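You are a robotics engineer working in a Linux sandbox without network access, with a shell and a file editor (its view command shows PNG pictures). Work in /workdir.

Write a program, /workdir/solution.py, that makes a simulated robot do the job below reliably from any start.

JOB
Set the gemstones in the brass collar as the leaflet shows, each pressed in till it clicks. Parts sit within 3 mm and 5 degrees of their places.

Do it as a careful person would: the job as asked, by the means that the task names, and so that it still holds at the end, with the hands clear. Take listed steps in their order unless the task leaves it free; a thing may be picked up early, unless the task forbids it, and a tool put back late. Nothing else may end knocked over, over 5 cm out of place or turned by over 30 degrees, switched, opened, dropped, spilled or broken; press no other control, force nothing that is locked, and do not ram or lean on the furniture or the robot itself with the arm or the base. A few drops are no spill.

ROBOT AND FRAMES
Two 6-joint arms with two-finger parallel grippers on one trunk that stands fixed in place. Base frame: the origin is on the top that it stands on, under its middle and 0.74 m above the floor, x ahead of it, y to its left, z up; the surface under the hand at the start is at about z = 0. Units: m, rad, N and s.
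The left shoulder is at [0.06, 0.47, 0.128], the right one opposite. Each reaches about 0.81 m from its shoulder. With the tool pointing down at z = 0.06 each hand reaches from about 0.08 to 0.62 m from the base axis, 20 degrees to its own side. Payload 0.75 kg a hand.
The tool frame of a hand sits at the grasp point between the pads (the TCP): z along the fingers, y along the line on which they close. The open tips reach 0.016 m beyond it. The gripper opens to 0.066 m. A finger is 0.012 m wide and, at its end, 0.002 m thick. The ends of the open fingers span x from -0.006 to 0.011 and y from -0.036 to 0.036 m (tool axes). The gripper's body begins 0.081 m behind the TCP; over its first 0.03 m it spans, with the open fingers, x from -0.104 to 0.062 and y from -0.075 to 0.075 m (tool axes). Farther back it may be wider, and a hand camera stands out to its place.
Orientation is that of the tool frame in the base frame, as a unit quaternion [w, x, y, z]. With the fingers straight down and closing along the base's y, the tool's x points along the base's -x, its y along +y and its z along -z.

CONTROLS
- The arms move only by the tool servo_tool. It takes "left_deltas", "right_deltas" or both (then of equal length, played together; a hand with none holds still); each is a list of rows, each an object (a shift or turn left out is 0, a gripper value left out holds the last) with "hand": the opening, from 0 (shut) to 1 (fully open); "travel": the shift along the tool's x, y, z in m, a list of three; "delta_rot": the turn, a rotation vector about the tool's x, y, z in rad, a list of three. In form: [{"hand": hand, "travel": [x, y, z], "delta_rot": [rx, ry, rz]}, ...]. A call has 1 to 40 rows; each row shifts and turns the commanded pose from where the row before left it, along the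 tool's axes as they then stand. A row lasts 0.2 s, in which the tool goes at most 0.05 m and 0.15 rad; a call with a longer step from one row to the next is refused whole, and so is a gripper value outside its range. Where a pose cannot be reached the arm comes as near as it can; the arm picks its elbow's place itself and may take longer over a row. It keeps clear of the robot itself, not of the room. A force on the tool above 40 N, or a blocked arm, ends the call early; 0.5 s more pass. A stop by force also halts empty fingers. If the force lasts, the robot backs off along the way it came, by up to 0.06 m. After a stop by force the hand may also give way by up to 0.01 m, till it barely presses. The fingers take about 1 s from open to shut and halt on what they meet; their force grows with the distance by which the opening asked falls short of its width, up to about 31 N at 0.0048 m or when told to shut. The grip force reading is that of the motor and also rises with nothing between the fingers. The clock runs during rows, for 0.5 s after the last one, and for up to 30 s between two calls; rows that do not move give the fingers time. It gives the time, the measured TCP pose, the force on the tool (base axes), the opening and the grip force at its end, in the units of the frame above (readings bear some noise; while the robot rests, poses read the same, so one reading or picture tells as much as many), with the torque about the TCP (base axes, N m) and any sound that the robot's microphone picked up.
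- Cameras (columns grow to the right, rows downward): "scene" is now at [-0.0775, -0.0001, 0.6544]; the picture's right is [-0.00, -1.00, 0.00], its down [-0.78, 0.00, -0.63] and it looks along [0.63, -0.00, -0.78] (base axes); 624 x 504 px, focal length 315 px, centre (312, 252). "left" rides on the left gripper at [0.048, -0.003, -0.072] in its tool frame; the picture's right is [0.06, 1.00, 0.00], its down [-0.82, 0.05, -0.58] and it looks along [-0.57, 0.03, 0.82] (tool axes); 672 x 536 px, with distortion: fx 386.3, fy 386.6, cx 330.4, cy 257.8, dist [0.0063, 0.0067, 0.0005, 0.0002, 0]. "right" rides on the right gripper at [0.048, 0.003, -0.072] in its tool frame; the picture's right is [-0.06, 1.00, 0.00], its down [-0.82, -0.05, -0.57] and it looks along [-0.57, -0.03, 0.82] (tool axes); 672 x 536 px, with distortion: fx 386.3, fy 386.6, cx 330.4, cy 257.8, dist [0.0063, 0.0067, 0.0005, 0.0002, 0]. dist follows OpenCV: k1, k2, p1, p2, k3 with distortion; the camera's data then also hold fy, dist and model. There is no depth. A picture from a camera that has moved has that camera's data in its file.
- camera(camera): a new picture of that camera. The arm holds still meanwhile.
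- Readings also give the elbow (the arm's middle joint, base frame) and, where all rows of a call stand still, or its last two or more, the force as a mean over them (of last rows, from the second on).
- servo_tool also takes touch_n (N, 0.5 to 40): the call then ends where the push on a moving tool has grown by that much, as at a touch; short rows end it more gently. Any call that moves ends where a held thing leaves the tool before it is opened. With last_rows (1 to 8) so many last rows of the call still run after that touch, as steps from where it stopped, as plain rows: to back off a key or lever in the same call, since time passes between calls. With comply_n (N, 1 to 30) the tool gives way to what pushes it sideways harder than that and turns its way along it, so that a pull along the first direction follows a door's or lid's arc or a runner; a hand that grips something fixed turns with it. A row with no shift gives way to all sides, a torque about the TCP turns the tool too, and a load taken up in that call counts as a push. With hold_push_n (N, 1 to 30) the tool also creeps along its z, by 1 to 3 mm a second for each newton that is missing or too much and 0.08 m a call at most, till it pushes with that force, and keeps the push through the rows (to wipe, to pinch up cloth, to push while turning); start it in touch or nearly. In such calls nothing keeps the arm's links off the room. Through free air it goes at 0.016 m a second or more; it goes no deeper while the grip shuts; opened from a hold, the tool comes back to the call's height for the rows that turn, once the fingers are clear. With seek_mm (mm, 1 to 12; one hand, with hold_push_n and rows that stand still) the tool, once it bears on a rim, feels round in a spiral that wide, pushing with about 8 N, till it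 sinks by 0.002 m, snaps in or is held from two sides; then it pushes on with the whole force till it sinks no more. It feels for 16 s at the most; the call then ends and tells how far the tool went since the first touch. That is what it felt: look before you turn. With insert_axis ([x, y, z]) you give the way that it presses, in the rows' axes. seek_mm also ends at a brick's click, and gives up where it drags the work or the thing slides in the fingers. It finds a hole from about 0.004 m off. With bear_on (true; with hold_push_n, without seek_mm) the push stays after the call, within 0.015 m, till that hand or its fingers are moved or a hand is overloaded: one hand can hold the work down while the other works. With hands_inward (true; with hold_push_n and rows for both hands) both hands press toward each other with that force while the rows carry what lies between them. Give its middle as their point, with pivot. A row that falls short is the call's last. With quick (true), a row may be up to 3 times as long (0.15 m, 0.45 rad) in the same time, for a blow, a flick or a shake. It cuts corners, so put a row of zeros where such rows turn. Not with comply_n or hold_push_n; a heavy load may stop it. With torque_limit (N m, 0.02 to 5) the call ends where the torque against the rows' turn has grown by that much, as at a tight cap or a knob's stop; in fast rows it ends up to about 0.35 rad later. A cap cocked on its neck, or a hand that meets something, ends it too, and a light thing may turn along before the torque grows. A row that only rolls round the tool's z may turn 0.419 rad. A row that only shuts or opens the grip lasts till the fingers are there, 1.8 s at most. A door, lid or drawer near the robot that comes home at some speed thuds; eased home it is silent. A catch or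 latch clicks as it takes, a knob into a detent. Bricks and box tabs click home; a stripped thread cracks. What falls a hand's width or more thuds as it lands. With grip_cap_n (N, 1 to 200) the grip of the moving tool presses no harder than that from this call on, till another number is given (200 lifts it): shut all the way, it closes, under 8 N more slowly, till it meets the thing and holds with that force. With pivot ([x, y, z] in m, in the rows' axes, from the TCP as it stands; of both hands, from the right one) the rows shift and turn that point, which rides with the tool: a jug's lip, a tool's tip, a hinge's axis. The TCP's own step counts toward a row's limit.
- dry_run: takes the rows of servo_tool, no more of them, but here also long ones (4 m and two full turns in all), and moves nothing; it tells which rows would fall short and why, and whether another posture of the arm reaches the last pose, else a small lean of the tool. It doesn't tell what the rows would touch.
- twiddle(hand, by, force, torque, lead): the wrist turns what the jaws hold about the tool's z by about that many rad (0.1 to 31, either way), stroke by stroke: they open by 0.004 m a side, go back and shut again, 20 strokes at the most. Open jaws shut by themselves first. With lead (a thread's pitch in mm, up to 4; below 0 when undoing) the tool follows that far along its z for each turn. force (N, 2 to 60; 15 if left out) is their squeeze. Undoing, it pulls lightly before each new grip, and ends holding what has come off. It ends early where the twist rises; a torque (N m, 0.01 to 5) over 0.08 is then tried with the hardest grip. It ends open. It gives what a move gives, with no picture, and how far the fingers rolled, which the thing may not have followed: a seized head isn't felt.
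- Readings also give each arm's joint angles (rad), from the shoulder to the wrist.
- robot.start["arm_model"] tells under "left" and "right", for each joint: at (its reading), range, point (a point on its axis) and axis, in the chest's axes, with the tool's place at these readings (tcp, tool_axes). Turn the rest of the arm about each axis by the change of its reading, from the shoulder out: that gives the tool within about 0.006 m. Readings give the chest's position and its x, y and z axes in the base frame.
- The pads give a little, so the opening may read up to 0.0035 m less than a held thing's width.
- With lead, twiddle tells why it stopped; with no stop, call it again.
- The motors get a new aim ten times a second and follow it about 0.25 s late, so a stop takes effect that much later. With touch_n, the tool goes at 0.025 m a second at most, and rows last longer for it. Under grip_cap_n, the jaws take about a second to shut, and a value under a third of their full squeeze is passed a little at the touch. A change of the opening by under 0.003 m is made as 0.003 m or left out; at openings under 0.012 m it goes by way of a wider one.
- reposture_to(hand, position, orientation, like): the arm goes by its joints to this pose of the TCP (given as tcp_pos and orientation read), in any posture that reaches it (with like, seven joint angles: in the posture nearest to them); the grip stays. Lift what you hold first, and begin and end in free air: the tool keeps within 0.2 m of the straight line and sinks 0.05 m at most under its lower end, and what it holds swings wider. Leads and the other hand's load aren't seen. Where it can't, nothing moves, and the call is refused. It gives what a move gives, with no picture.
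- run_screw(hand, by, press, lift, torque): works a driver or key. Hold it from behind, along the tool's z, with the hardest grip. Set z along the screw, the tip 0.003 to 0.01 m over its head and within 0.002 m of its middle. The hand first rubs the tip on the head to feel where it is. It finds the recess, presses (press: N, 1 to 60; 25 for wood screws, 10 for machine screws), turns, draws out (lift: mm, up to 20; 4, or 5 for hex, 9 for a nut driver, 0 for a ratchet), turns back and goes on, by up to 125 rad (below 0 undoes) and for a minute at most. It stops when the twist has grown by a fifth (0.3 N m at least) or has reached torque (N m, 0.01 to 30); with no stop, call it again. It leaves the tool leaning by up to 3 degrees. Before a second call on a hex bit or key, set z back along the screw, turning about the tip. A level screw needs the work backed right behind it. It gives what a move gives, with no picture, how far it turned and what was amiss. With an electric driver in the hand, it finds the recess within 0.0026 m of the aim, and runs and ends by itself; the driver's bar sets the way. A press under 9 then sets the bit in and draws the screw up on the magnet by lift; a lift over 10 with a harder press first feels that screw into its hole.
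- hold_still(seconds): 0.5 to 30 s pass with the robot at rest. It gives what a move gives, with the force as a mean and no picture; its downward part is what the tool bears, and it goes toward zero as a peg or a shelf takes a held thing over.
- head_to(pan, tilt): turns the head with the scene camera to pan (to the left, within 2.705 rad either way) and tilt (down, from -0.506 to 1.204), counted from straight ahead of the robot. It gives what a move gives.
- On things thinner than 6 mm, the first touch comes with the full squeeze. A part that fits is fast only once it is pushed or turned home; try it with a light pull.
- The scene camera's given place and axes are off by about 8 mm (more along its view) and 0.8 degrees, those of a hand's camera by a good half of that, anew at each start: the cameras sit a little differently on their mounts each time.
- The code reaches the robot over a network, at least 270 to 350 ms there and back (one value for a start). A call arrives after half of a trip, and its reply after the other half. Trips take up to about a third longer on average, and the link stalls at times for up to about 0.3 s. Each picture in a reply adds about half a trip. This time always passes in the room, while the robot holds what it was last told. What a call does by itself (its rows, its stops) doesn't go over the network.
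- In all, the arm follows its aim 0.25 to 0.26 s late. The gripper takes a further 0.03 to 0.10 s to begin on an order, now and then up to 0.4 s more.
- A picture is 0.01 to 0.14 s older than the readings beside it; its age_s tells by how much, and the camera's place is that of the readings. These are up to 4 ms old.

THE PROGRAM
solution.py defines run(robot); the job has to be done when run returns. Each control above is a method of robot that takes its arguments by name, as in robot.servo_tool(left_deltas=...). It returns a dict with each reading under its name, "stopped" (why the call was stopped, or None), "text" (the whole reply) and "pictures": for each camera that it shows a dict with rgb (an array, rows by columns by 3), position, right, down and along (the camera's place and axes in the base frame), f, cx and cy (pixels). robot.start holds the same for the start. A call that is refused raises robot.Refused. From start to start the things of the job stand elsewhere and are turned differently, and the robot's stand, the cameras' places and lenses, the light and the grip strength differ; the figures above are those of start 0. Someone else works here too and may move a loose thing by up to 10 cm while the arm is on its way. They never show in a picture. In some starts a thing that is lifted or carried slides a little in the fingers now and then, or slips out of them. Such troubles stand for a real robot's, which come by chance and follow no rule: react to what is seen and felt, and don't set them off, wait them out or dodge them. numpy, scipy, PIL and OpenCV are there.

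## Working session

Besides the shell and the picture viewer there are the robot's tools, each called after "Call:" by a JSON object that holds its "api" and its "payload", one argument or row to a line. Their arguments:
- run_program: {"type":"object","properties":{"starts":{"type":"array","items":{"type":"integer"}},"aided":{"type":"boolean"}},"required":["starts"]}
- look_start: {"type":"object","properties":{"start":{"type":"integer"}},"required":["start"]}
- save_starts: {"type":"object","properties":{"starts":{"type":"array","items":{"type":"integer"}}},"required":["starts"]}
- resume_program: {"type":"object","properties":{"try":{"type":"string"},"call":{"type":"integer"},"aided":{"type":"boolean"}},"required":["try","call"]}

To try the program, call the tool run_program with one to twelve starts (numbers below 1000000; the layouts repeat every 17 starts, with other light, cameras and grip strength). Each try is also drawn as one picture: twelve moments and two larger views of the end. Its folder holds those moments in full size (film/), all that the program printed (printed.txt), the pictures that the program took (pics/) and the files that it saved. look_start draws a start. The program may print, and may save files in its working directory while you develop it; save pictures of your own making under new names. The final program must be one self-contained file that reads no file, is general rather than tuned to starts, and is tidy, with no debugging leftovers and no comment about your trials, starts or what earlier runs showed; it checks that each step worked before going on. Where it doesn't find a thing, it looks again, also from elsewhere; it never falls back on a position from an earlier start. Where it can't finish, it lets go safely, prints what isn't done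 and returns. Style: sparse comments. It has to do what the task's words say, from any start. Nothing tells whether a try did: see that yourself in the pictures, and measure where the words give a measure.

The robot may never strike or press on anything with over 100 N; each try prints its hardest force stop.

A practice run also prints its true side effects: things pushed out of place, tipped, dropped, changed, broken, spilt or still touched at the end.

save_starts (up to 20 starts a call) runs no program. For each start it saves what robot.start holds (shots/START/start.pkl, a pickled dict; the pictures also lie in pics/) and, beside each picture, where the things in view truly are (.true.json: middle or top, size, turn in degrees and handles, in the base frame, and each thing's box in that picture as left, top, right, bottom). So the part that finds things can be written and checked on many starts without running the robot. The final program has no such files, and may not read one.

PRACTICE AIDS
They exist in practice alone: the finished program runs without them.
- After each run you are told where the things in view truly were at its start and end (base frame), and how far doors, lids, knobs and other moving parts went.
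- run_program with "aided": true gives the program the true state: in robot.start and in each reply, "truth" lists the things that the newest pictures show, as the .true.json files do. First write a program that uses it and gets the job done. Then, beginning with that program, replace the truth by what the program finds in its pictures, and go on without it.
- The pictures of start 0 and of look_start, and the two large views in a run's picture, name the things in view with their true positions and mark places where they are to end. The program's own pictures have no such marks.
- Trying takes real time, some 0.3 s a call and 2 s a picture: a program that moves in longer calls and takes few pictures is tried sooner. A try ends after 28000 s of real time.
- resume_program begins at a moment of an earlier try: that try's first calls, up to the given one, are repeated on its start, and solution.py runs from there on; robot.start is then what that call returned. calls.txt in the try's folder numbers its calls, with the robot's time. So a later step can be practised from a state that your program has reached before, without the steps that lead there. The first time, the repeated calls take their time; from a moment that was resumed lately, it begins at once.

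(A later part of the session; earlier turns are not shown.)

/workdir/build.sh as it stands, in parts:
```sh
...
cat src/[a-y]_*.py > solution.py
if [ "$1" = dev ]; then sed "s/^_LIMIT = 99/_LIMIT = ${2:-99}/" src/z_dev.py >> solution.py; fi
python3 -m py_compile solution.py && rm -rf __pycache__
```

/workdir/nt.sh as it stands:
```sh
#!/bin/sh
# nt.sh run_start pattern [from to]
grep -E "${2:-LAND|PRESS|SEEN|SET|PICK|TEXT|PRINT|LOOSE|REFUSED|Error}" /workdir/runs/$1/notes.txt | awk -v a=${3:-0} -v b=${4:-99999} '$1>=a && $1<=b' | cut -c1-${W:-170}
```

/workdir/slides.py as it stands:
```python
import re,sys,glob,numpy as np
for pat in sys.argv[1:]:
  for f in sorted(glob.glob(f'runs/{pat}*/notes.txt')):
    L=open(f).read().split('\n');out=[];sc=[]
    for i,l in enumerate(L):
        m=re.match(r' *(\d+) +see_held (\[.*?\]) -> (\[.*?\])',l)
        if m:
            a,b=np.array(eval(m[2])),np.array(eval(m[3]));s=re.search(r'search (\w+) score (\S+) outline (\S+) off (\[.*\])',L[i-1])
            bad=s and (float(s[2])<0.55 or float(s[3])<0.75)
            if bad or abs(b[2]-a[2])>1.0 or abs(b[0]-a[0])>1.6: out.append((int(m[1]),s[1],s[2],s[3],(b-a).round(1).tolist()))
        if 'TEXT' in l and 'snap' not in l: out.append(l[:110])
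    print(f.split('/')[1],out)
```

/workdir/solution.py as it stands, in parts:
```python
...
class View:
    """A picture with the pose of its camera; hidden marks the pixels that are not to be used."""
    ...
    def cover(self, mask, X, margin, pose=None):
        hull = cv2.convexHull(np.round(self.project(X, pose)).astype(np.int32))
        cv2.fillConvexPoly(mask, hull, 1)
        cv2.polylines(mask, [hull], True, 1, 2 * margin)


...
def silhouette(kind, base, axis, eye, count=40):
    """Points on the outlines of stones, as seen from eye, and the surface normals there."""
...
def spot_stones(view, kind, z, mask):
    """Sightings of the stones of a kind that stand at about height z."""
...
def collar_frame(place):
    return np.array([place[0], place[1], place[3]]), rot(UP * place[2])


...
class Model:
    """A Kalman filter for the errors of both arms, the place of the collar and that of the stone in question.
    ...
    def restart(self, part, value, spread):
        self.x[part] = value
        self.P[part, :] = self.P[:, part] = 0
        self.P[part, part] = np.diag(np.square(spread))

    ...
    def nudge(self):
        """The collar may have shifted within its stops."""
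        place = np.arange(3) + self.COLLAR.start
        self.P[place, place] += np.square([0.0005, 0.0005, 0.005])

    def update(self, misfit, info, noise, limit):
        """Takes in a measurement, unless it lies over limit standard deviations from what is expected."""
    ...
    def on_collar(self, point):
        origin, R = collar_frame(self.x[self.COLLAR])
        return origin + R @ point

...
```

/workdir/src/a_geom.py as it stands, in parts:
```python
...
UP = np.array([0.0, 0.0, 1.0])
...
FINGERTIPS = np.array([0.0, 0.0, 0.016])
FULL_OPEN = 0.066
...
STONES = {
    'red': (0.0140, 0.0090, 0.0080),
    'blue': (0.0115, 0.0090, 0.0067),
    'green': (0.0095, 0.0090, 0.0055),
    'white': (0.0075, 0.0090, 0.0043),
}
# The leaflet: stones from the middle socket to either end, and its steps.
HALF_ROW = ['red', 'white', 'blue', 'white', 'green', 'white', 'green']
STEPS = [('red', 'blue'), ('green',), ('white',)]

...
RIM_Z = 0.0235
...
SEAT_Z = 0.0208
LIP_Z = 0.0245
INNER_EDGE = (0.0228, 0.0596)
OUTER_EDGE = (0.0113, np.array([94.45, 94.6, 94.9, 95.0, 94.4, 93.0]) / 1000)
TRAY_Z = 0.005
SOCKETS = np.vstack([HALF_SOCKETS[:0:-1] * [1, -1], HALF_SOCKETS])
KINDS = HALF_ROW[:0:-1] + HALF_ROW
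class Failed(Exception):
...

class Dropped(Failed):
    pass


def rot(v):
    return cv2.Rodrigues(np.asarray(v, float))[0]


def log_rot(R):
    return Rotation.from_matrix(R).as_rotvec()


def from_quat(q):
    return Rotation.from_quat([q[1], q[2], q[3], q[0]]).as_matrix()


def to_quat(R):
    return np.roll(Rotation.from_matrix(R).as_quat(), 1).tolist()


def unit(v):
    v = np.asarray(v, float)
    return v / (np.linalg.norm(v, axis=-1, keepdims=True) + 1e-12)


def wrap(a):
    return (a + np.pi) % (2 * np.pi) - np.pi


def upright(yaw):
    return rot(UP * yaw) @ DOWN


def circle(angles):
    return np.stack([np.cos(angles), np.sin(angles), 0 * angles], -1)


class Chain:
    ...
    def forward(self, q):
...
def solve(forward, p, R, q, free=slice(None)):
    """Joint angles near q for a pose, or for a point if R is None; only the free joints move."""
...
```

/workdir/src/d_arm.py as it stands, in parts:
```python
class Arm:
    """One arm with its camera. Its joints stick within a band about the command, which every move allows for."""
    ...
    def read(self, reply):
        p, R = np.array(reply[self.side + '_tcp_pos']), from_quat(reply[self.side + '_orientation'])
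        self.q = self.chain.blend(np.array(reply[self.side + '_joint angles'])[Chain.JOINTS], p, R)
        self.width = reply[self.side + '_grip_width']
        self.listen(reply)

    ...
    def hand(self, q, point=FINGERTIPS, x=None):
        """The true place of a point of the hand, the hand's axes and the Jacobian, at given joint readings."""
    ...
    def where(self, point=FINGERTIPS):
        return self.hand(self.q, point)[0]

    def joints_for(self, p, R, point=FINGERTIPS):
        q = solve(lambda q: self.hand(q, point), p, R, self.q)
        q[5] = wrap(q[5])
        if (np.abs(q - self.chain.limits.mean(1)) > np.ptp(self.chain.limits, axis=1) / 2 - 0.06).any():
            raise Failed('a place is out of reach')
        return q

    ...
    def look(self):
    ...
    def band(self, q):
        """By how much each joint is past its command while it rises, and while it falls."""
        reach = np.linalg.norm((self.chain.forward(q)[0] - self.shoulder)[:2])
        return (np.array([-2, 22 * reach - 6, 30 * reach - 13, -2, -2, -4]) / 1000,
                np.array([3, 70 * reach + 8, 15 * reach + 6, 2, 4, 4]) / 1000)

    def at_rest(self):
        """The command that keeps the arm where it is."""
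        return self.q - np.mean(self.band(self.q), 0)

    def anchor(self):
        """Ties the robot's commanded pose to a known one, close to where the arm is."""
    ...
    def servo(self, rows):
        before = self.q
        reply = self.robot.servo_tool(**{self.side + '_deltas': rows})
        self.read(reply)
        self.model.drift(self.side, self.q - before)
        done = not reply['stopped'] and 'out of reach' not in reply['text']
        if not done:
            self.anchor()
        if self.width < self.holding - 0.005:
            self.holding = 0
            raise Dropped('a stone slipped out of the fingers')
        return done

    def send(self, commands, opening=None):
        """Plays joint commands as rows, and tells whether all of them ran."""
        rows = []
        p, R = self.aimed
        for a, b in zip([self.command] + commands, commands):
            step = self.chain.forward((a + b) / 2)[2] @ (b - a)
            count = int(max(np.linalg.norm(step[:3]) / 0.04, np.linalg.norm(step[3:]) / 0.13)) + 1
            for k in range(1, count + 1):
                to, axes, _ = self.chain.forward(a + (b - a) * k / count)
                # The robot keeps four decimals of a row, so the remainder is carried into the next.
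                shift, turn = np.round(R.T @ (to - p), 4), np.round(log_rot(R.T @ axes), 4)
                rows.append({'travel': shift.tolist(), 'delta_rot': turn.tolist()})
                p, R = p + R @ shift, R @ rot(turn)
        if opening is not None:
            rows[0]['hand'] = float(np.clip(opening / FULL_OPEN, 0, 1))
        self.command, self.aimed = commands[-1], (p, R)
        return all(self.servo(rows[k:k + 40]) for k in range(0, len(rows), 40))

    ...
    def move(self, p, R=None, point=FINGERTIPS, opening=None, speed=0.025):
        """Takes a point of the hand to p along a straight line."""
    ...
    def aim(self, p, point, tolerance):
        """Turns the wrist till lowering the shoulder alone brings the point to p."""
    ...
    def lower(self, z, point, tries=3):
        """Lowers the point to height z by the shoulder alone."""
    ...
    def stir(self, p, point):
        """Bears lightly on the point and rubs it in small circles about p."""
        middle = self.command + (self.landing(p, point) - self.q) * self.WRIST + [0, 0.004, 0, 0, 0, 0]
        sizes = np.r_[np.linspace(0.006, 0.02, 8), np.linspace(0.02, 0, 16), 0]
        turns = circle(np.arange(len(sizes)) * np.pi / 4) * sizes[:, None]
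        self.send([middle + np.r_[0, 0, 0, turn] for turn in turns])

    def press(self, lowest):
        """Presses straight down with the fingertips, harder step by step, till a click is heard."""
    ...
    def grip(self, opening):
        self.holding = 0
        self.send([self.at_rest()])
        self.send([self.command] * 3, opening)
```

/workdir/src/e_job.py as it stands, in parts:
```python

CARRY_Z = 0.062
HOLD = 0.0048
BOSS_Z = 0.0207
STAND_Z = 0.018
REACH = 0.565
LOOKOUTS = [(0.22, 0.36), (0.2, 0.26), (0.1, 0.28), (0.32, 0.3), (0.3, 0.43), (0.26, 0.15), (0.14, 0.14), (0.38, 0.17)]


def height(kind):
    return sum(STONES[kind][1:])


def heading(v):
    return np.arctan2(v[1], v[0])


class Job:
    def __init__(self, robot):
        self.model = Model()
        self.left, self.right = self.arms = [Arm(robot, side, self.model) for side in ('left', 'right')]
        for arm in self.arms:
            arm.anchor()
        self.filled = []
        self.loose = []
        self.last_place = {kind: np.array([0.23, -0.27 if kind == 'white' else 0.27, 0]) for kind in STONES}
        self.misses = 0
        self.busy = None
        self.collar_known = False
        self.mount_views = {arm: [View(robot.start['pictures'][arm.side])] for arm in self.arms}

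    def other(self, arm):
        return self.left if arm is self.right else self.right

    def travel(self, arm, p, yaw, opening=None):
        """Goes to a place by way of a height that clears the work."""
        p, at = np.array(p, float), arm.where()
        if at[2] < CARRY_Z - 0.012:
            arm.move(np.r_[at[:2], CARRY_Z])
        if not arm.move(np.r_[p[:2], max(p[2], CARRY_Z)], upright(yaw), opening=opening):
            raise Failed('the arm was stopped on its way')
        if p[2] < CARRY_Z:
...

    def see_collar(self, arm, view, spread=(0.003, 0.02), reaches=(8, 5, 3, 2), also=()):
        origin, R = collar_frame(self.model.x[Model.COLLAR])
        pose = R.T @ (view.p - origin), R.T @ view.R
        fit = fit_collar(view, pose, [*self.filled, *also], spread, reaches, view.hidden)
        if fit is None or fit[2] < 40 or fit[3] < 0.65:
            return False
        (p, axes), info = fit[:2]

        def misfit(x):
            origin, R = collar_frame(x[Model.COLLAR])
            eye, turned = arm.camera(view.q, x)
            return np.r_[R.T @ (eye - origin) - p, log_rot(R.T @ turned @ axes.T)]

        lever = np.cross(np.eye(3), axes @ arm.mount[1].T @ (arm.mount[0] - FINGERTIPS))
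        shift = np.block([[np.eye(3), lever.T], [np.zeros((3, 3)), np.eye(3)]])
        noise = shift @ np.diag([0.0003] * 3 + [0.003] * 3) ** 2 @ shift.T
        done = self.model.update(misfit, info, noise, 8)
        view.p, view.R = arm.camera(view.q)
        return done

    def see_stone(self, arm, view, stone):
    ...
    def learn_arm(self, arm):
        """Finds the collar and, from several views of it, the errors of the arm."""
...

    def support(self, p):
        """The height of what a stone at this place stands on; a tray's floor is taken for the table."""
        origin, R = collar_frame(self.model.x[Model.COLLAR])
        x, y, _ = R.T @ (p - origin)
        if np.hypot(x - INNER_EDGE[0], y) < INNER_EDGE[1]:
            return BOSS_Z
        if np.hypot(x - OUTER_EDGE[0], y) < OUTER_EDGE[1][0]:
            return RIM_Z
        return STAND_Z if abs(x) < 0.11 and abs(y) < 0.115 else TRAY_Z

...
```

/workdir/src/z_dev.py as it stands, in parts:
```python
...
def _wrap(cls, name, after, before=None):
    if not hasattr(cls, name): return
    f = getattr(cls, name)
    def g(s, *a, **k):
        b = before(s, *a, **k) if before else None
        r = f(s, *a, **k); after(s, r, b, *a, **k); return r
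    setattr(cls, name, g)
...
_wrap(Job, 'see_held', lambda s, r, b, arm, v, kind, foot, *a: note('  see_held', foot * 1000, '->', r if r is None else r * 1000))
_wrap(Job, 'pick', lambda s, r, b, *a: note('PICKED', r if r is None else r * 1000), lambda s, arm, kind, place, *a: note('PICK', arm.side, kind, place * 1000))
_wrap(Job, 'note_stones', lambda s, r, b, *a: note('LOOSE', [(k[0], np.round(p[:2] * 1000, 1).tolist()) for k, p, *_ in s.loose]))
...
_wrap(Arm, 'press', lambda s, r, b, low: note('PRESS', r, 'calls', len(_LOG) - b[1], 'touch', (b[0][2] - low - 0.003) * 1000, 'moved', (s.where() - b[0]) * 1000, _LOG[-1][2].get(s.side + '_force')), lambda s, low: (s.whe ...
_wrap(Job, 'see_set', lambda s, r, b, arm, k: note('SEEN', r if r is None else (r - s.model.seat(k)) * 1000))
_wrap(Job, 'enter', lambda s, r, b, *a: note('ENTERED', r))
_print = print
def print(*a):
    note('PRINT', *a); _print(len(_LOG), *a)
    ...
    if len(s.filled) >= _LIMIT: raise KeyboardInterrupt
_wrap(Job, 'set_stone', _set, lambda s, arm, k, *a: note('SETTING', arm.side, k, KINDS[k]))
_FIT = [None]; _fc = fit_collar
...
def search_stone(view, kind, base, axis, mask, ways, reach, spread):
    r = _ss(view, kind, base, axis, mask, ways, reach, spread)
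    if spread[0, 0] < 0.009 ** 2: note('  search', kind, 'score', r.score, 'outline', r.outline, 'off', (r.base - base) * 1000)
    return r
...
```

```bash
cd /workdir && python3 - <<'E'
s=open('src/e_job.py').read()
a=s.index('    def see_collar(self');b=s.index('    def support(self')
middle=s[a:b]
new='''

CARRY_Z = 0.062
HOLD = 0.0048
PICK_REACH = 0.59
SET_REACH = 0.565
LOOKOUTS = [(0.22, 0.36), (0.2, 0.26), (0.1, 0.28), (0.32, 0.3), (0.3, 0.43), (0.26, 0.15), (0.14, 0.14), (0.38, 0.17)]


class Job:
    def __init__(self, robot):
        self.model = Model()
        self.left, self.right = self.arms = [Arm(robot, side, self.model) for side in ('left', 'right')]
        self.mount_views = {arm: [View(robot.start['pictures'][arm.side])] for arm in self.arms}
        self.collar_known = False
        self.busy = None
        self.filled, self.balked, self.loose = [], set(), []
        self.last_seen = {kind: np.array([0.23, -0.27 if kind == 'white' else 0.27, 0]) for kind in STONES}
        self.foot = None
        self.misses = 0

    def other(self, arm):
        return self.left if arm is self.right else self.right

    def travel(self, arm, p, yaw, opening=None):
        """Goes to a place by way of a height that clears the work."""
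        p, at = np.array(p, float), arm.where()
        if at[2] < CARRY_Z - 0.012:
            arm.move(np.r_[at[:2], CARRY_Z])
        arm.anchor()
        if not arm.move(np.r_[p[:2], max(p[2], CARRY_Z)], upright(yaw), opening=opening):
            raise Failed('the arm was stopped on its way')

    def park(self, arm):
        self.travel(arm, [0.25, 0.3 * arm.sign, 0.12], -0.7 * arm.sign)

    def take_turn(self, arm):
        if self.busy is not arm:
            self.park(self.other(arm))
            self.busy = arm

'''+middle+'''    def levels(self, p):
        """The heights at which a stone may stand at this place, the likeliest first."""
        origin, R = collar_frame(self.model.x[Model.COLLAR])
        x, y, _ = R.T @ (p - origin)
        if np.hypot(x - INNER_EDGE[0], y) < INNER_EDGE[1]:
            return [BOSS_Z + origin[2]]
        if np.hypot(x - OUTER_EDGE[0], y) < OUTER_EDGE[1][0]:
            return [SEAT_Z + 0.001 + origin[2]]
        return [STAND_Z] if abs(x) < 0.11 and abs(y) < 0.115 else [TRAY_Z, 0]

    def is_fixture(self, p):
        """Whether a stone that is set, or a bolt of the clamps, is at this place."""
        bolts = [self.model.on_collar([0.02, y, 0]) for y in (-0.135, 0.135)]
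        return any(apart(p, place) < 0.012 for place in bolts + [self.model.seat(k) for k in self.filled])

    def note(self, kind, place):
        if place[0] < 0.45 and not self.is_fixture(place) and all(apart(place, p) > 0.012 for _, p in self.loose):
            self.loose.append((kind, place))

    def note_stones(self, view):
        for kind in STONES:
            for stone in spot_stones(view, kind, TRAY_Z, view.hidden):
                ray = stone.base - view.p
                place = view.p + ray * (self.levels(stone.base)[0] - view.p[2]) / ray[2]
                if stone.score > 0.8 and np.linalg.norm(place - stone.base) < 0.06 * np.linalg.norm(ray):
                    self.note(kind, place)

    def look_at(self, p):
        """Notes the loose stones about a place."""
        arm = min(self.arms, key=lambda arm: arm.reach(p) - 0.1 * (arm is self.busy))
        self.take_turn(arm)
        self.travel(arm, [p[0], p[1] + 0.08 * arm.sign, 0.19], -arm.sign * np.pi / 2, FULL_OPEN)
        self.note_stones(arm.look())

    def find(self, kind):
        """The place of the loose stone of this kind that is nearest to the collar; looks round till one is known."""
        places = [np.array([x, (y - 0.08) * side, 0]) for x, y in LOOKOUTS for side in (1, -1)]
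        places.sort(key=lambda p: apart(p, self.last_seen[kind]))
        while all(other != kind for other, _ in self.loose):
            if not places:
                raise Missing(f'no loose {kind} stone was found')
            self.look_at(places.pop(0))
        middle = self.model.on_collar(np.zeros(3))
        self.loose.sort(key=lambda stone: (stone[0] != kind, apart(stone[1], middle)))
        self.last_seen[kind] = self.loose.pop(0)[1]
        return self.last_seen[kind]

    def pick_yaw(self, arm, kind, place):
        """The hand's heading, turned where need be so that the fingers miss the other stones."""
        def cost(yaw):
            across = circle(yaw + np.pi / 2) * (STONES[kind][0] + 0.009)
            gaps = [apart(p, place + side * across) - STONES[other][0] for other, p in others for side in (-1, 1)]
            return abs(yaw - natural) + 500 * max(0, 0.012 - min(gaps, default=1))

        others = self.loose + [(KINDS[k], self.model.seat(k)) for k in self.filled]
        natural = heading(place - arm.shoulder) + (0, 0.8, -0.8, 1.4)[self.misses % 4]
        return min(natural + np.arange(-1.2, 1.3, 0.2), key=cost)

    def close_in(self, arm, kind, place, yaw):
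        """Brings the open fingers down to a stone, looking at it twice; returns the middle of its foot."""
        model, levels = self.model, self.levels(place)
        model.restart(Model.STONE, np.r_[place[:2], levels[0]], [0.01, 0.01, 0.004])
        self.travel(arm, np.r_[place[:2], levels[0] + 0.045], yaw, 2 * STONES[kind][0] + 0.015)
        for reach in (0.012, 0.003):
            view = arm.look()
            if levels[0] > TRAY_Z:
                self.see_collar(arm, view)
            stone = search_stone(view, kind, model.x[Model.STONE], UP, view.hidden, np.eye(3)[:2], reach,
                                 np.eye(3) * 0.004 ** 2)
            if stone.score < 0.45 or not self.see_stone(arm, view, stone) or self.is_fixture(stone.base):
                self.note_stones(view)
                raise Failed(f'a {kind} stone is no longer where it was seen')
            if reach > 0.01:
                arm.move(np.r_[model.x[Model.STONE][:2], levels[0] + height(kind) + 0.007], upright(yaw), speed=0.008)
        level = levels[-1] if model.x[Model.STONE][2] < 0.0015 else levels[0]
        model.update(lambda x: x[Model.STONE][2:] - level, np.eye(1) * 1e9, np.eye(1) * 0.0003 ** 2, 3)
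        return np.r_[model.x[Model.STONE][:2], level]

    def pick(self, arm, kind, place, yaw):
        """Takes a stone by the upper half of its wall, so that its foot can enter a socket."""
        self.take_turn(arm)
        place = self.close_in(arm, kind, place, yaw)
        goal, size = place + UP * HOLD, 2 * STONES[kind][0]
        for _ in range(3):
            arm.move(goal + UP * 0.004, upright(yaw), speed=0.008)
            arm.aim(goal, FINGERTIPS, 0.0008)
            arm.lower(goal[2], FINGERTIPS)
            arm.grip(0)
            p, R, _ = arm.hand(arm.q, np.zeros(3))
            self.foot = R.T @ (place - p) * [1, 0, 1]
            closed_on_it = abs(arm.width - size + 0.001) < 0.003
            if closed_on_it and 0.0193 < self.foot[2] < 0.0225 and abs(self.foot[0]) < 0.0035:
                arm.holding, self.misses = arm.width, 0
                return
            arm.grip(size + 0.015)
            if not closed_on_it:
                break
        self.misses += 1
        self.note(kind, place)
        raise Failed(f'the fingers did not close well on a {kind} stone')

    def hover(self, arm, kind):
        """Looks where the held stone is in the hand, and where the collar is."""
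        view = arm.look()
        close = copy.copy(view)
        close.p, close.R = arm.mount
        stone = search_stone(close, kind, self.foot, -UP, 0 * view.hidden, np.eye(3)[::2], 0.004, np.eye(3) * 0.002 ** 2)
        if stone.sure:
            ray, change = stone.base - close.p, stone.base - self.foot
            noise = np.eye(3) * 0.0001 ** 2 + np.outer(ray, ray) * 0.01 ** 2
            spread = np.eye(3) * (0.0005 ** 2 + np.sum(np.cross(change, unit(ray)) ** 2))
            self.foot = self.foot + spread @ np.linalg.solve(spread + noise, change)
        close.cover(view.hidden, silhouette(kind, self.foot, -UP, close.p)[0], 6)
        self.see_collar(arm, view)

    def bring(self, arm, kind, target, yaw):
        """Brings the held stone over a point of the collar's frame."""
        self.travel(arm, self.model.on_collar(target) + upright(yaw) @ (FINGERTIPS - self.foot), yaw)
        self.hover(arm, kind)

    def let_go(self, arm, kind):
        """Opens the fingers and lifts them just over the stone."""
        arm.grip(2 * STONES[kind][0] + 0.008)
        arm.move(arm.where() + UP * (height(kind) + 0.008), speed=0.01)

    def stand_on_boss(self, arm, kind):
        """Stands the held stone on the boss inside the collar, where both arms reach it."""
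        middle = self.model.on_collar([INNER_EDGE[0], 0, BOSS_Z])
        target = np.array([INNER_EDGE[0] - 0.01, np.clip(-middle[1], -0.02, 0.02), BOSS_Z])
        yaw = heading(middle - arm.shoulder)
        self.bring(arm, kind, target, yaw)
        arm.move(self.model.on_collar(target) + UP * 0.007, upright(yaw), self.foot, speed=0.008)
        arm.lower(self.model.on_collar(target)[2] - 0.003, self.foot, 1)
        self.note(kind, arm.where(self.foot))
        self.let_go(arm, kind)

    def socket_yaw(self, arm, k):
        """Fingers across the row, with the camera facing along the collar where the wrist allows it."""
        seat = self.model.seat(k)
        along = heading(seat - self.model.on_collar([INNER_EDGE[0], 0, 0])) + np.pi / 2
        natural = heading(seat - arm.shoulder)
        toward = self.model.on_collar([-0.03, 0, 0]) - seat
        return min((along, along + np.pi), key=lambda yaw: 10 * (abs(wrap(yaw - natural)) > 2.7)
                   + 0.1 * abs(wrap(yaw - natural)) - 10 * circle(yaw) @ toward)

    def enter(self, arm, k):
        """Lowers the held stone into the mouth of its socket; tells whether it sank in."""
        kind, lip, yaw = KINDS[k], np.r_[SOCKETS[k], RIM_Z], self.socket_yaw(arm, k)
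        self.bring(arm, kind, lip, yaw)
        for _ in range(4):
            arm.move(self.model.on_collar(lip) + UP * 0.005, upright(yaw), self.foot, speed=0.007)
            self.hover(arm, kind)
            goal = self.model.on_collar(lip)
            arm.aim(goal, self.foot, 0.0006)
            arm.lower(goal[2] - 0.005, self.foot, 1)
            arm.stir(goal, self.foot)
            self.model.nudge()
            if arm.clicked or arm.where(self.foot)[2] < goal[2] - 0.0009:
                return True
        return False

    def see_seated(self, arm, k):
        """Where the stone at a socket is; None if none is there."""
        view = arm.look()
        self.see_collar(arm, view, also=[k])
        seat = self.model.seat(k) + UP * 0.0005
        stone = search_stone(view, KINDS[k], seat, UP, view.hidden, np.eye(3)[:2], 0.004, np.eye(3) * 0.001 ** 2)
        ray = stone.base + UP * 0.006 - view.p
        return stone.base + ray * (seat[2] - stone.base[2]) / ray[2] if stone.score > 0.4 else None

    def press_home(self, arm, k):
        """Presses the stone in a socket on its dome, with the fingertips a little apart, till it clicks."""
        kind, place = KINDS[k], self.see_seated(arm, k)
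        if not arm.clicked and place is not None and apart(place, self.model.seat(k)) < 0.003:
            top = self.model.seat(k) + UP * height(kind)
            arm.move(top + UP * 0.008, upright(self.socket_yaw(arm, k)), opening=0.004, speed=0.005)
            arm.aim(top, FINGERTIPS, 0.0008)
            arm.lower(top[2] - 0.002, FINGERTIPS, 1)
            if arm.where()[2] < top[2] + 0.0035:
                arm.press(top[2] - 0.003)
            arm.move(top + UP * 0.017, speed=0.01)
            self.model.nudge()
        if not arm.clicked:
            self.balked.add(k)
            self.look_at(self.model.seat(k))
            raise Failed(f'a {kind} stone did not click')
        self.filled.append(k)

    def advance(self, kind):
        """Takes one stone a stage on: to the boss, or into its socket."""
        place = self.find(kind)
        k = min(self.empty(kind), key=lambda k: apart(self.model.seat(k), place))
        seat = self.model.seat(k)
        arm = min(self.arms, key=lambda arm: 100 * max(arm.reach(place), PICK_REACH) + arm.reach(seat))
        arm.clicked = False
        if apart(place, seat) < 0.005 and k not in self.balked:
            self.take_turn(arm)
            self.travel(arm, seat, self.socket_yaw(arm, k), 2 * STONES[kind][0] + 0.008)
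        else:
            at_socket = apart(place, seat) < 0.01
            self.pick(arm, kind, place, self.socket_yaw(arm, k) if at_socket else self.pick_yaw(arm, kind, place))
            self.balked.discard(k)
            if at_socket or arm.reach(seat) > max(SET_REACH, self.other(arm).reach(seat)) or not self.enter(arm, k):
                return self.stand_on_boss(arm, kind)
            self.let_go(arm, kind)
        self.press_home(arm, k)

    def empty(self, kind):
        return [k for k in range(len(KINDS)) if KINDS[k] == kind and k not in self.filled]

    def set_all(self, kind):
        for _ in range(4 * KINDS.count(kind) + 8):
            if not self.empty(kind):
                return
            try:
                self.advance(kind)
            except Dropped as trouble:
                print(trouble)
                self.last_seen[kind] = self.busy.where()
                self.look_at(self.last_seen[kind])
            except Missing:
                raise
            except Failed as trouble:
                print(trouble)
                if self.busy.holding:
                    self.stand_on_boss(self.busy, kind)

    def run(self):
        for arm in self.arms:
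            arm.anchor()
        for arm in (self.right, self.left):
            self.learn_arm(arm)
        for kind in ORDER:
            self.set_all(kind)
        self.park(self.busy)


def run(robot):
    Job(robot).run()
'''
open('src/e_job.py','w').write(new)

s=open('src/a_geom.py').read()
s=s.replace("STEPS = [('red', 'blue'), ('green',), ('white',)]","ORDER = ['red', 'blue', 'green', 'white']").replace("and its steps.","and the order of its steps.")
s=s.replace("LIP_Z = 0.0245\n","BOSS_Z = 0.0207\nSTAND_Z = 0.018\n")
s=s.replace('''class Dropped(Failed):
    pass
''','''class Dropped(Failed):
    pass


class Missing(Failed):
    pass


def height(kind):
    return sum(STONES[kind][1:])


def heading(v):
    return np.arctan2(v[1], v[0])


def apart(a, b):
    return np.hypot(a[0] - b[0], a[1] - b[1])
''')
open('src/a_geom.py','w').write(s)
s=open('src/d_arm.py').read()
s=s.replace('''        self.holding = 0
        self.send([self.at_rest()])
        self.send([self.command] * 3, opening)
''','''        self.holding = 0
        self.send([self.at_rest()] * 4, opening, wait=1)
''')
s=s.replace("def send(self, commands, opening=None):","def send(self, commands, opening=None, wait=0):").replace("rows[0]['hand']","rows[wait]['hand']")
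s=s.replace('''    def joints_for(self''','''    def reach(self, p):
        return apart(p, self.shoulder)

    def joints_for(self''')
s=s.replace("reach = np.linalg.norm((self.chain.forward(q)[0] - self.shoulder)[:2])","reach = self.reach(self.chain.forward(q)[0])")
open('src/d_arm.py','w').write(s)

s=open('src/z_dev.py').read()
import re
s=re.sub(r"_wrap\(Job, 'see_held'.*\n","_wrap(Job, 'hover', lambda s, r, b, *a: note('  see_held', b * 1000, '->', s.foot * 1000), lambda s, *a: s.foot)\n",s)
s=s.replace("note('PICKED', r if r is None else r * 1000)","note('PICKED', s.foot * 1000)")
s=s.replace("'see_set'","'see_seated'")
s=s.replace("""_wrap(Job, 'set_stone', _set, lambda s, arm, k, *a: note('SETTING', arm.side, k, KINDS[k]))""","""_wrap(Job, 'press_home', _set)
_wrap(Model, 'update', lambda s, r, b, misfit, info, *a: len(info) == 1 and note('LEVEL', b * 1000, r, s.x[Model.STONE][2] * 1000), lambda s, *a: s.x[Model.STONE][2])""")
s=s.replace("_wrap(Job, 'enter', lambda s, r, b, *a: note('ENTERED', r))","_wrap(Job, 'enter', lambda s, r, b, *a: note('ENTERED', r), lambda s, arm, k: note('SETTING', arm.side, k, KINDS[k]))")
open('src/z_dev.py','w').write(s)
E
./build.sh dev; python3 -m pyflakes solution.py 2>/dev/null | head
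```

```text
(no output)
```

Call:
{"api": "run_program", "payload": {
  "starts": [14,18,19,21,23,24]
}}

```text
start 14: the program ran to its end; ended at 1247 s after 636 calls; force stops 2, the hardest at 42 N; side effects: none; picture: runs/017_start14/film.png
truly, at the start (base frame, m): red gemstone middle [0.264, 0.316, 0.014], turned -128.0 degrees; white gemstone middle [0.184, -0.228, 0.012], turned -91.0 degrees; white gemstone middle [0.182, -0.303, 0.012], turned -91.0 degrees; blue gemstone middle [0.277, 0.237, 0.013], turned -128.0 degrees; blue gemstone middle [0.251, 0.392, 0.013], turned -128.0 degrees; white gemstone middle [0.239, -0.241, 0.012], turned -91.0 degrees; white gemstone middle [0.237, -0.316, 0.012], turned -91.0 degrees; green gemstone middle [0.342, 0.321, 0.012], turned -128.0 degrees; green gemstone middle [0.185, 0.308, 0.012], turned -128.0 degrees; green gemstone middle [0.23, 0.271, 0.012], turned -128.0 degrees; green gemstone middle [0.298, 0.359, 0.012], turned -128.0 degrees; brass collar middle [0.263, 0.01, 0.024], turned -90.0 degrees; leaflet middle [0.56, 0.299, 0.133], turned -89.0 degrees; large stone tray middle [0.264, 0.316, 0.006], turned -128.0 degrees; leaflet middle [0.561, -0.215, 0.133], turned 90.0 degrees; small stone tray middle [0.238, -0.286, 0.006], turned -91.0 degrees
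truly, at the end (base frame, m): red gemstone middle [0.203, 0.011, 0.03], turned 180.0 degrees; white gemstone middle [0.209, 0.04, 0.028], turned -75.0 degrees; blue gemstone middle [0.223, 0.062, 0.029], turned 151.0 degrees; blue gemstone middle [0.221, -0.04, 0.029], turned -160.0 degrees; white gemstone middle [0.244, 0.078, 0.028], turned -150.0 degrees; green gemstone middle [0.314, 0.078, 0.028], turned 60.0 degrees; green gemstone middle [0.312, -0.059, 0.028], turned -3.0 degrees; white gemstone middle [0.291, 0.086, 0.028], turned -174.0 degrees; green gemstone middle [0.264, -0.065, 0.028], turned -46.0 degrees; green gemstone middle [0.267, 0.086, 0.028], turned 89.0 degrees; large stone tray middle [0.264, 0.316, 0.006], turned -128.0 degrees; small stone tray middle [0.238, -0.286, 0.006], turned -91.0 degrees; leaflet middle [0.56, 0.299, 0.133], turned -89.0 degrees; brass collar middle [0.264, 0.01, 0.024], turned -91.0 degrees; leaflet middle [0.561, -0.215, 0.133], turned 90.0 degrees
185 a green stone did not click
279 a green stone did not click
calls 636 set 13

start 18: the program ran to its end; ended at 1109 s after 566 calls; force stops 0; side effects: none; picture: runs/017_start18/film.png
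truly, at the start (base frame, m): red gemstone middle [0.282, 0.233, 0.014], turned -74.0 degrees; white gemstone middle [0.23, -0.286, 0.012], turned -76.0 degrees; white gemstone middle [0.248, -0.358, 0.012], turned -76.0 degrees; blue gemstone middle [0.353, 0.196, 0.013], turned -74.0 degrees; blue gemstone middle [0.212, 0.267, 0.013], turned -74.0 degrees; white gemstone middle [0.286, -0.283, 0.012], turned -76.0 degrees; white gemstone middle [0.304, -0.356, 0.012], turned -76.0 degrees; green gemstone middle [0.323, 0.299, 0.012], turned -74.0 degrees; green gemstone middle [0.241, 0.164, 0.012], turned -74.0 degrees; white gemstone middle [0.342, -0.28, 0.012], turned -76.0 degrees; white gemstone middle [0.36, -0.353, 0.012], turned -76.0 degrees; green gemstone middle [0.297, 0.179, 0.012], turned -74.0 degrees; green gemstone middle [0.267, 0.286, 0.012], turned -74.0 degrees; brass collar middle [0.313, -0.04, 0.024], turned -90.0 degrees; large stone tray middle [0.282, 0.233, 0.006], turned -74.0 degrees; small stone tray middle [0.297, -0.327, 0.006], turned -76.0 degrees
truly, at the end (base frame, m): red gemstone middle [0.253, -0.039, 0.03], turned -116.0 degrees; white gemstone middle [0.293, 0.028, 0.028], turned 106.0 degrees; blue gemstone middle [0.273, 0.011, 0.029], turned -156.0 degrees; blue gemstone middle [0.272, -0.09, 0.029], turned -15.0 degrees; white gemstone middle [0.292, -0.107, 0.028], turned 30.0 degrees; white gemstone middle [0.258, -0.068, 0.028], turned 7.0 degrees; green gemstone middle [0.315, -0.116, 0.028], turned -2.0 degrees; green gemstone middle [0.316, 0.036, 0.028], turned -178.0 degrees; white gemstone middle [0.341, 0.036, 0.028], turned -174.0 degrees; white gemstone middle [0.259, -0.011, 0.028], turned -30.0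 degrees; green gemstone middle [0.364, 0.028, 0.028], turned 136.0 degrees; green gemstone middle [0.362, -0.109, 0.028], turned 48.0 degrees; small stone tray middle [0.297, -0.327, 0.006], turned -76.0 degrees; large stone tray middle [0.282, 0.233, 0.006], turned -74.0 degrees; brass collar middle [0.314, -0.04, 0.024], turned -91.0 degrees; leaflet middle [0.611, -0.265, 0.133], turned 90.0 degrees
calls 566 set 13

start 19: the program ran to its end; ended at 1038 s after 534 calls; force stops 0; side effects: none; picture: runs/017_start19/film.png
truly, at the start (base frame, m): red gemstone middle [0.234, 0.284, 0.014], turned -57.0 degrees; white gemstone middle [0.214, -0.217, 0.012], turned -79.0 degrees; white gemstone middle [0.229, -0.291, 0.012], turned -79.0 degrees; blue gemstone middle [0.312, 0.27, 0.013], turned -57.0 degrees; blue gemstone middle [0.157, 0.295, 0.013], turned -57.0 degrees; white gemstone middle [0.27, -0.217, 0.012], turned -79.0 degrees; white gemstone middle [0.285, -0.291, 0.012], turned -79.0 degrees; green gemstone middle [0.254, 0.359, 0.012], turned -57.0 degrees; green gemstone middle [0.215, 0.206, 0.012], turned -57.0 degrees; white gemstone middle [0.326, -0.217, 0.012], turned -79.0 degrees; white gemstone middle [0.341, -0.291, 0.012], turned -79.0 degrees; green gemstone middle [0.264, 0.237, 0.012], turned -57.0 degrees; green gemstone middle [0.204, 0.33, 0.012], turned -57.0 degrees; brass collar middle [0.313, 0.01, 0.024], turned -90.0 degrees; small stone tray middle [0.279, -0.261, 0.006], turned -79.0 degrees; large stone tray middle [0.234, 0.284, 0.006], turned -57.0 degrees
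truly, at the end (base frame, m): red gemstone middle [0.253, 0.01, 0.03], turned -100.0 degrees; white gemstone middle [0.258, -0.018, 0.028], turned -30.0 degrees; white gemstone middle [0.34, 0.086, 0.028], turned 170.0 degrees; blue gemstone middle [0.272, 0.061, 0.029], turned -148.0 degrees; blue gemstone middle [0.271, -0.041, 0.029], turned -49.0 degrees; white gemstone middle [0.292, 0.078, 0.028], turned -145.0 degrees; green gemstone middle [0.363, -0.059, 0.028], turned 52.0 degrees; green gemstone middle [0.315, 0.086, 0.028], turned -162.0 degrees; green gemstone middle [0.363, 0.078, 0.028], turned 151.0 degrees; green gemstone middle [0.315, -0.066, 0.028], turned 31.0 degrees; large stone tray middle [0.234, 0.284, 0.006], turned -57.0 degrees; small stone tray middle [0.279, -0.261, 0.006], turned -79.0 degrees; brass collar middle [0.313, 0.01, 0.024], turned -90.0 degrees; leaflet middle [0.599, 0.301, 0.133], turned -105.0 degrees; leaflet middle [0.611, -0.215, 0.133], turned 90.0 degrees
calls 534 set 13

start 21: the program ran to its end; ended at 1084 s after 550 calls; force stops 0; side effects: none; picture: runs/017_start21/film.png
truly, at the start (base frame, m): red gemstone middle [0.287, 0.266, 0.014], turned -105.0 degrees; white gemstone middle [0.213, -0.277, 0.012], turned -74.0 degrees; blue gemstone middle [0.328, 0.198, 0.013], turned -105.0 degrees; blue gemstone middle [0.244, 0.331, 0.013], turned -105.0 degrees; white gemstone middle [0.289, -0.345, 0.012], turned -74.0 degrees; green gemstone middle [0.356, 0.301, 0.012], turned -105.0 degrees; green gemstone middle [0.216, 0.228, 0.012], turned -105.0 degrees; white gemstone middle [0.324, -0.268, 0.012], turned -74.0 degrees; white gemstone middle [0.345, -0.34, 0.012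], turned -74.0 degrees; green gemstone middle [0.272, 0.212, 0.012], turned -105.0 degrees; green gemstone middle [0.301, 0.319, 0.012], turned -105.0 degrees; brass collar middle [0.313, -0.04, 0.024], turned -90.0 degrees; large stone tray middle [0.287, 0.266, 0.006], turned -105.0 degrees; leaflet middle [0.565, 0.289, 0.133], turned -86.0 degrees; small stone tray middle [0.281, -0.316, 0.006], turned -74.0 degrees; leaflet middle [0.611, -0.265, 0.133], turned 90.0 degrees
truly, at the end (base frame, m): red gemstone middle [0.253, -0.039, 0.03], turned -130.0 degrees; white gemstone middle [0.294, 0.028, 0.028], turned 106.0 degrees; blue gemstone middle [0.273, 0.012, 0.029], turned 171.0 degrees; blue gemstone middle [0.272, -0.09, 0.029], turned -63.0 degrees; green gemstone middle [0.363, -0.109, 0.028], turned 8.0 degrees; green gemstone middle [0.364, 0.028, 0.028], turned 109.0 degrees; white gemstone middle [0.341, 0.036, 0.028], turned -177.0 degrees; green gemstone middle [0.317, 0.036, 0.028], turned 138.0 degrees; green gemstone middle [0.315, -0.116, 0.028], turned -30.0 degrees; small stone tray middle [0.281, -0.316, 0.006], turned -74.0 degrees; large stone tray middle [0.287, 0.266, 0.006], turned -105.0 degrees; brass collar middle [0.314, -0.04, 0.024], turned -91.0 degrees; leaflet middle [0.565, 0.289, 0.133], turned -86.0 degrees; leaflet middle [0.611, -0.265, 0.133], turned 90.0 degrees
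44 a red stone is no longer where it was seen
calls 550 set 13

start 23: the program ran to its end; ended at 1026 s after 523 calls; force stops 0; side effects: none; picture: runs/017_start23/film.png
truly, at the start (base frame, m): red gemstone middle [0.119, 0.222, 0.014], turned -90.0 degrees; white gemstone middle [0.218, -0.24, 0.012], turned -112.0 degrees; white gemstone middle [0.19, -0.31, 0.012], turned -112.0 degrees; blue gemstone middle [0.178, 0.168, 0.013], turned -90.0 degrees; blue gemstone middle [0.061, 0.274, 0.013], turned -90.0 degrees; white gemstone middle [0.265, -0.271, 0.012], turned -112.0 degrees; white gemstone middle [0.236, -0.341, 0.012], turned -112.0 degrees; green gemstone middle [0.177, 0.275, 0.012], turned -90.0 degrees; green gemstone middle [0.062, 0.167, 0.012], turned -90.0 degrees; white gemstone middle [0.312, -0.303, 0.012], turned -112.0 degrees; white gemstone middle [0.283, -0.372, 0.012], turned -112.0 degrees; green gemstone middle [0.12, 0.166, 0.012], turned -90.0 degrees; green gemstone middle [0.119, 0.277, 0.012], turned -90.0 degrees; brass collar middle [0.213, -0.04, 0.024], turned -90.0 degrees; leaflet middle [0.511, -0.265, 0.133], turned 90.0 degrees; small stone tray middle [0.248, -0.313, 0.006], turned -112.0 degrees
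truly, at the end (base frame, m): red gemstone middle [0.153, -0.04, 0.03], turned -104.0 degrees; white gemstone middle [0.24, -0.116, 0.028], turned 15.0 degrees; white gemstone middle [0.159, -0.068, 0.028], turned -53.0 degrees; blue gemstone middle [0.173, 0.011, 0.029], turned -148.0 degrees; blue gemstone middle [0.172, -0.091, 0.029], turned -11.0 degrees; white gemstone middle [0.192, -0.107, 0.028], turned -9.0 degrees; white gemstone middle [0.193, 0.028, 0.028], turned 66.0 degrees; green gemstone middle [0.264, 0.028, 0.028], turned 127.0 degrees; green gemstone middle [0.215, -0.116, 0.028], turned 13.0 degrees; white gemstone middle [0.159, -0.011, 0.028], turned -76.0 degrees; white gemstone middle [0.241, 0.036, 0.028], turned 42.0 degrees; green gemstone middle [0.216, 0.036, 0.028], turned -174.0 degrees; green gemstone middle [0.263, -0.109, 0.028], turned 47.0 degrees; small stone tray middle [0.248, -0.313, 0.006], turned -112.0 degrees; large stone tray middle [0.119, 0.222, 0.006], turned -90.0 degrees; leaflet middle [0.515, 0.238, 0.133], turned -105.0 degrees
calls 523 set 13

start 24: the program ran to its end; ended at 1078 s after 543 calls; force stops 0; side effects: none; picture: runs/017_start24/film.png
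truly, at the start (base frame, m): red gemstone middle [0.218, 0.263, 0.014], turned -78.0 degrees; blue gemstone middle [0.286, 0.221, 0.013], turned -78.0 degrees; blue gemstone middle [0.151, 0.302, 0.013], turned -78.0 degrees; leaflet middle [0.529, 0.246, 0.133], turned -97.0 degrees; brass collar middle [0.263, 0.01, 0.024], turned -90.0 degrees; large stone tray middle [0.218, 0.263, 0.006], turned -78.0 degrees; small stone tray middle [0.119, -0.233, 0.006], turned -71.0 degrees; leaflet middle [0.561, -0.215, 0.133], turned 90.0 degrees; orange bead pot middle [0.78, 0.26, 0.018], turned 90.0 degrees
truly, at the end (base frame, m): red gemstone middle [0.203, 0.011, 0.03], turned -115.0 degrees; white gemstone middle [0.244, 0.078, 0.028], turned -178.0 degrees; white gemstone middle [0.291, 0.086, 0.028], turned 152.0 degrees; blue gemstone middle [0.223, 0.062, 0.029], turned -159.0 degrees; green gemstone middle [0.314, 0.078, 0.028], turned 147.0 degrees; green gemstone middle [0.267, 0.086, 0.028], turned 175.0 degrees; large stone tray middle [0.218, 0.263, 0.006], turned -78.0 degrees; small stone tray middle [0.119, -0.233, 0.006], turned -71.0 degrees; leaflet middle [0.529, 0.246, 0.133], turned -97.0 degrees; brass collar middle [0.264, 0.01, 0.024], turned -91.0 degrees; leaflet middle [0.561, -0.215, 0.133], turned 90.0 degrees
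344 a white stone is no longer where it was seen
calls 543 set 13
```

```bash
cd /workdir && cp solution.py sol_dev_v2.py && python3 slides.py 017; for r in runs/017_*; do echo $r $(grep LEVEL $r/notes.txt | awk '{printf "%.1f ", $3}'); done; ./nt.sh 017_start14 'LAND|PRESS|SEEN|SET|PICK|PRINT|LOOSE|stopped|heard: [^s]' 150 330
```

```text
runs/017_start14 2.2 3.6 3.7 4.3 24.0 20.6 4.7 23.2 20.6 3.4 3.3 4.7 4.3 4.4 4.6 4.5 22.3 4.5 22.2
runs/017_start18 3.3 4.7 4.0 21.3 4.1 4.3 4.1 21.3 4.5 21.1 4.6 4.4 5.2 5.6 4.6 5.2 21.6
runs/017_start19 3.5 4.0 4.4 4.6 4.3 4.1 20.8 4.1 20.9 5.4 4.9 4.5 6.3 5.3 22.2 4.8 22.2
runs/017_start21 3.1 4.0 4.2 21.4 4.3 4.8 3.6 21.2 4.3 21.3 5.1 4.9 5.2 5.1 5.2 5.3 21.5
runs/017_start23 2.7 3.8 4.7 21.3 4.1 4.1 4.3 21.3 5.1 21.1 5.0 4.8 4.9 4.8 5.0 4.9
runs/017_start24 2.6 3.6 4.3 4.3 4.8 4.0 21.0 3.7 21.2 5.0 4.9 5.3 5.0 4.6 22.4 4.4 22.3
 154 PICKED [1.23, -0.0, 20.44]
 154 SETTING left 10 green
 164 LAND landed [0.52, -0.24, -0.57] stirred [0.45, -0.25, -1.49] foot [0.92, 0.08, 20.3]
 167 SEEN [1.1, 0.22, 0.5]
 179    TEXT stopped in row 4 (left hand): the force on the tool passed its limit at 40 N (the readings are from after the stop); the commanded pose is now the measured o
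 181 PRESS False calls 11 touch 2.04 moved [0.36, 0.16, 0.41] [-1.1, 3.0, -2.5]
 185 LOOSE [('g', [182.9, 310.7]), ('g', [339.2, 325.3]), ('g', [295.3, 362.7]), ('g', [265.9, 89.0])]
 185 PRINT a green stone did not click
 185 PICK left green [265.85, 89.0, 22.67]
 195 PICKED [-0.21, -0.0, 20.92]
 203 PICK right green [276.28, 0.61, 20.83]
 214 PICKED [0.99, -0.0, 19.96]
 214 SETTING right 2 green
 222 LAND landed [0.17, -0.46, -2.43] stirred [0.44, -0.32, -2.87] foot [0.83, -0.09, 20.0]
 225 SEEN [0.14, -0.31, 0.5]
 231 PRESS True calls 4 touch 0.97 moved [0.1, -0.06, -1.19] [1.3, 3.7, 0.5]
 232 SET 2 green None seat [268.06, -62.82, 21.44]
 232 PICK left green [182.91, 310.7, 5.0]
 245 PICKED [-0.09, -0.0, 21.03]
 245 SETTING left 10 green
 258 LAND landed [0.6, -0.97, -0.57] stirred [-0.28, 0.55, -1.14] foot [-0.81, -0.0, 20.75]
 261 SEEN [0.53, 0.5, 0.5]
 273    TEXT stopped in row 3 (left hand): the force on the tool passed its limit at 42 N (the readings are from after the stop); the commanded pose is now the measured o
 275 PRESS False calls 12 touch 2.15 moved [-0.6, -0.24, -0.2] [-2.0, 2.5, -1.9]
 279 LOOSE [('g', [339.2, 325.3]), ('g', [295.3, 362.7]), ('g', [265.0, 89.4])]
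 279 PRINT a green stone did not click
 279 PICK left green [265.05, 89.44, 22.44]
 290 PICKED [-0.34, -0.0, 21.14]
 298 PICK right green [277.52, -0.62, 21.37]
 310 PICKED [1.62, -0.0, 20.38]
 310 SETTING right 0 green
 318 LAND landed [-0.52, -0.09, -2.63] stirred [0.56, 0.52, -3.36] foot [1.08, -0.05, 19.98]
 321 SEEN [0.61, 0.19, 0.5]
 329 PRESS True calls 6 touch 0.72 moved [-0.23, -0.72, -1.22] [0.5, 1.6, 1.6]
 330 SET 0 green None seat [314.98, -54.8, 21.36]
 330 PICK left green [339.24, 325.27, 5.0]Traceback (most recent call last):
  File "/workdir/slides.py", line 10, in <module>
    if bad or abs(b[2]-a[2])>1.0 or abs(b[0]-a[0])>1.6: out.append((int(m[1]),s[1],s[2],s[3],(b-a).round(1).tolist()))
                                                                              ~^^^
TypeError: 'NoneType' object is not subscriptable
```

```bash
cd /workdir && cat > stats.py <<'E'
import re,sys,glob,numpy as np
np.set_printoptions(suppress=True,linewidth=200,precision=2)
V=lambda s:np.array(eval(s))
for pat in sys.argv[1:]:
  for f in sorted(glob.glob(f'runs/{pat}*/notes.txt')):
    t=open(f).read()
    L=[(V(a),V(b),V(c)) for a,b,c in re.findall(r'LAND landed (\[.*?\]) stirred (\[.*?\]) foot (\[.*?\])',t)]
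    if not L: print(f,'none');continue
    a,b,c=map(np.array,zip(*L))
    S=np.array([V(x) for x in re.findall(r'SEEN (\[.*?\])',t)])
    P=[(x=='True',int(n),float(h)) for x,n,h in re.findall(r'PRESS (\w+) calls (\d+) touch (\S+)',t)]
    pk=np.array([V(x) for x in re.findall(r'PICKED (\[.*?\])',t)])
    print(f.split('/')[1],'set',t.count(' SET '),'lands',len(L),'miss rms/max %.1f %.1f'%(np.sqrt((a[:,:2]**2).sum(1).mean()),np.linalg.norm(a[:,:2],axis=1).max()),'z %.1f..%.1f'%(b[:,2].min(),b[:,2].max()),
      'seen max %.1f'%np.linalg.norm(S[:,:2],axis=1).max(),'press',max(p[1] for p in P if p[0]),'fail',sum(not p[0] for p in P),'touch %.1f..%.1f'%(min(p[2] for p in P),max(p[2] for p in P)),'pick x %.1f z %.1f..%.1f'%(np.abs(pk[:,0]).max(),pk[:,2].min(),pk[:,2].max()),'aimF',t.count('aim False'),'collarF',t.count('see_collar False'))
E
python3 stats.py 015 016 017
```

```text
015_start0 set 13 lands 13 miss rms/max 1.1 2.4 z -3.1..-1.2 seen max 1.8 press 6 fail 0 touch 1.0..2.0 pick x 3.9 z 19.4..21.6 aimF 0 collarF 0
016_start11 set 13 lands 13 miss rms/max 0.9 1.7 z -3.3..-1.4 seen max 1.1 press 6 fail 0 touch 0.7..1.6 pick x 2.9 z 19.4..21.6 aimF 0 collarF 1
016_start14 set 10 lands 15 miss rms/max 2.4 4.7 z -3.1..10.2 seen max 5.5 press 6 fail 1 touch 0.8..2.2 pick x 3.5 z 19.4..22.7 aimF 0 collarF 6
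016_start3 set 13 lands 15 miss rms/max 1.0 1.6 z -3.3..-0.2 seen max 1.1 press 6 fail 0 touch 0.6..1.6 pick x 1.5 z 19.8..21.3 aimF 0 collarF 0
016_start5 set 13 lands 13 miss rms/max 0.7 1.3 z -3.2..-1.1 seen max 1.7 press 6 fail 0 touch 1.1..1.9 pick x 3.4 z 20.1..22.0 aimF 0 collarF 1
017_start14 set 13 lands 17 miss rms/max 0.6 1.1 z -3.4..-0.8 seen max 1.3 press 6 fail 2 touch 0.6..2.1 pick x 2.3 z 20.0..22.2 aimF 0 collarF 2
017_start18 set 13 lands 15 miss rms/max 0.9 1.9 z -3.3..-0.6 seen max 1.2 press 7 fail 0 touch 0.9..1.8 pick x 1.4 z 19.8..21.2 aimF 0 collarF 2
017_start19 set 13 lands 13 miss rms/max 0.5 0.8 z -3.1..-1.5 seen max 1.0 press 6 fail 0 touch 0.8..2.0 pick x 1.5 z 19.9..22.3 aimF 0 collarF 3
017_start21 set 13 lands 13 miss rms/max 0.7 1.5 z -3.0..-0.9 seen max 0.9 press 6 fail 0 touch 0.6..2.1 pick x 1.5 z 19.7..21.0 aimF 0 collarF 2
017_start23 set 13 lands 13 miss rms/max 0.7 1.3 z -3.8..-1.2 seen max 1.0 press 6 fail 0 touch 0.7..1.9 pick x 1.5 z 19.9..21.9 aimF 0 collarF 1
017_start24 set 13 lands 13 miss rms/max 0.5 1.2 z -3.1..-1.2 seen max 1.1 press 6 fail 0 touch 0.9..2.0 pick x 1.2 z 19.5..21.1 aimF 0 collarF 0
```

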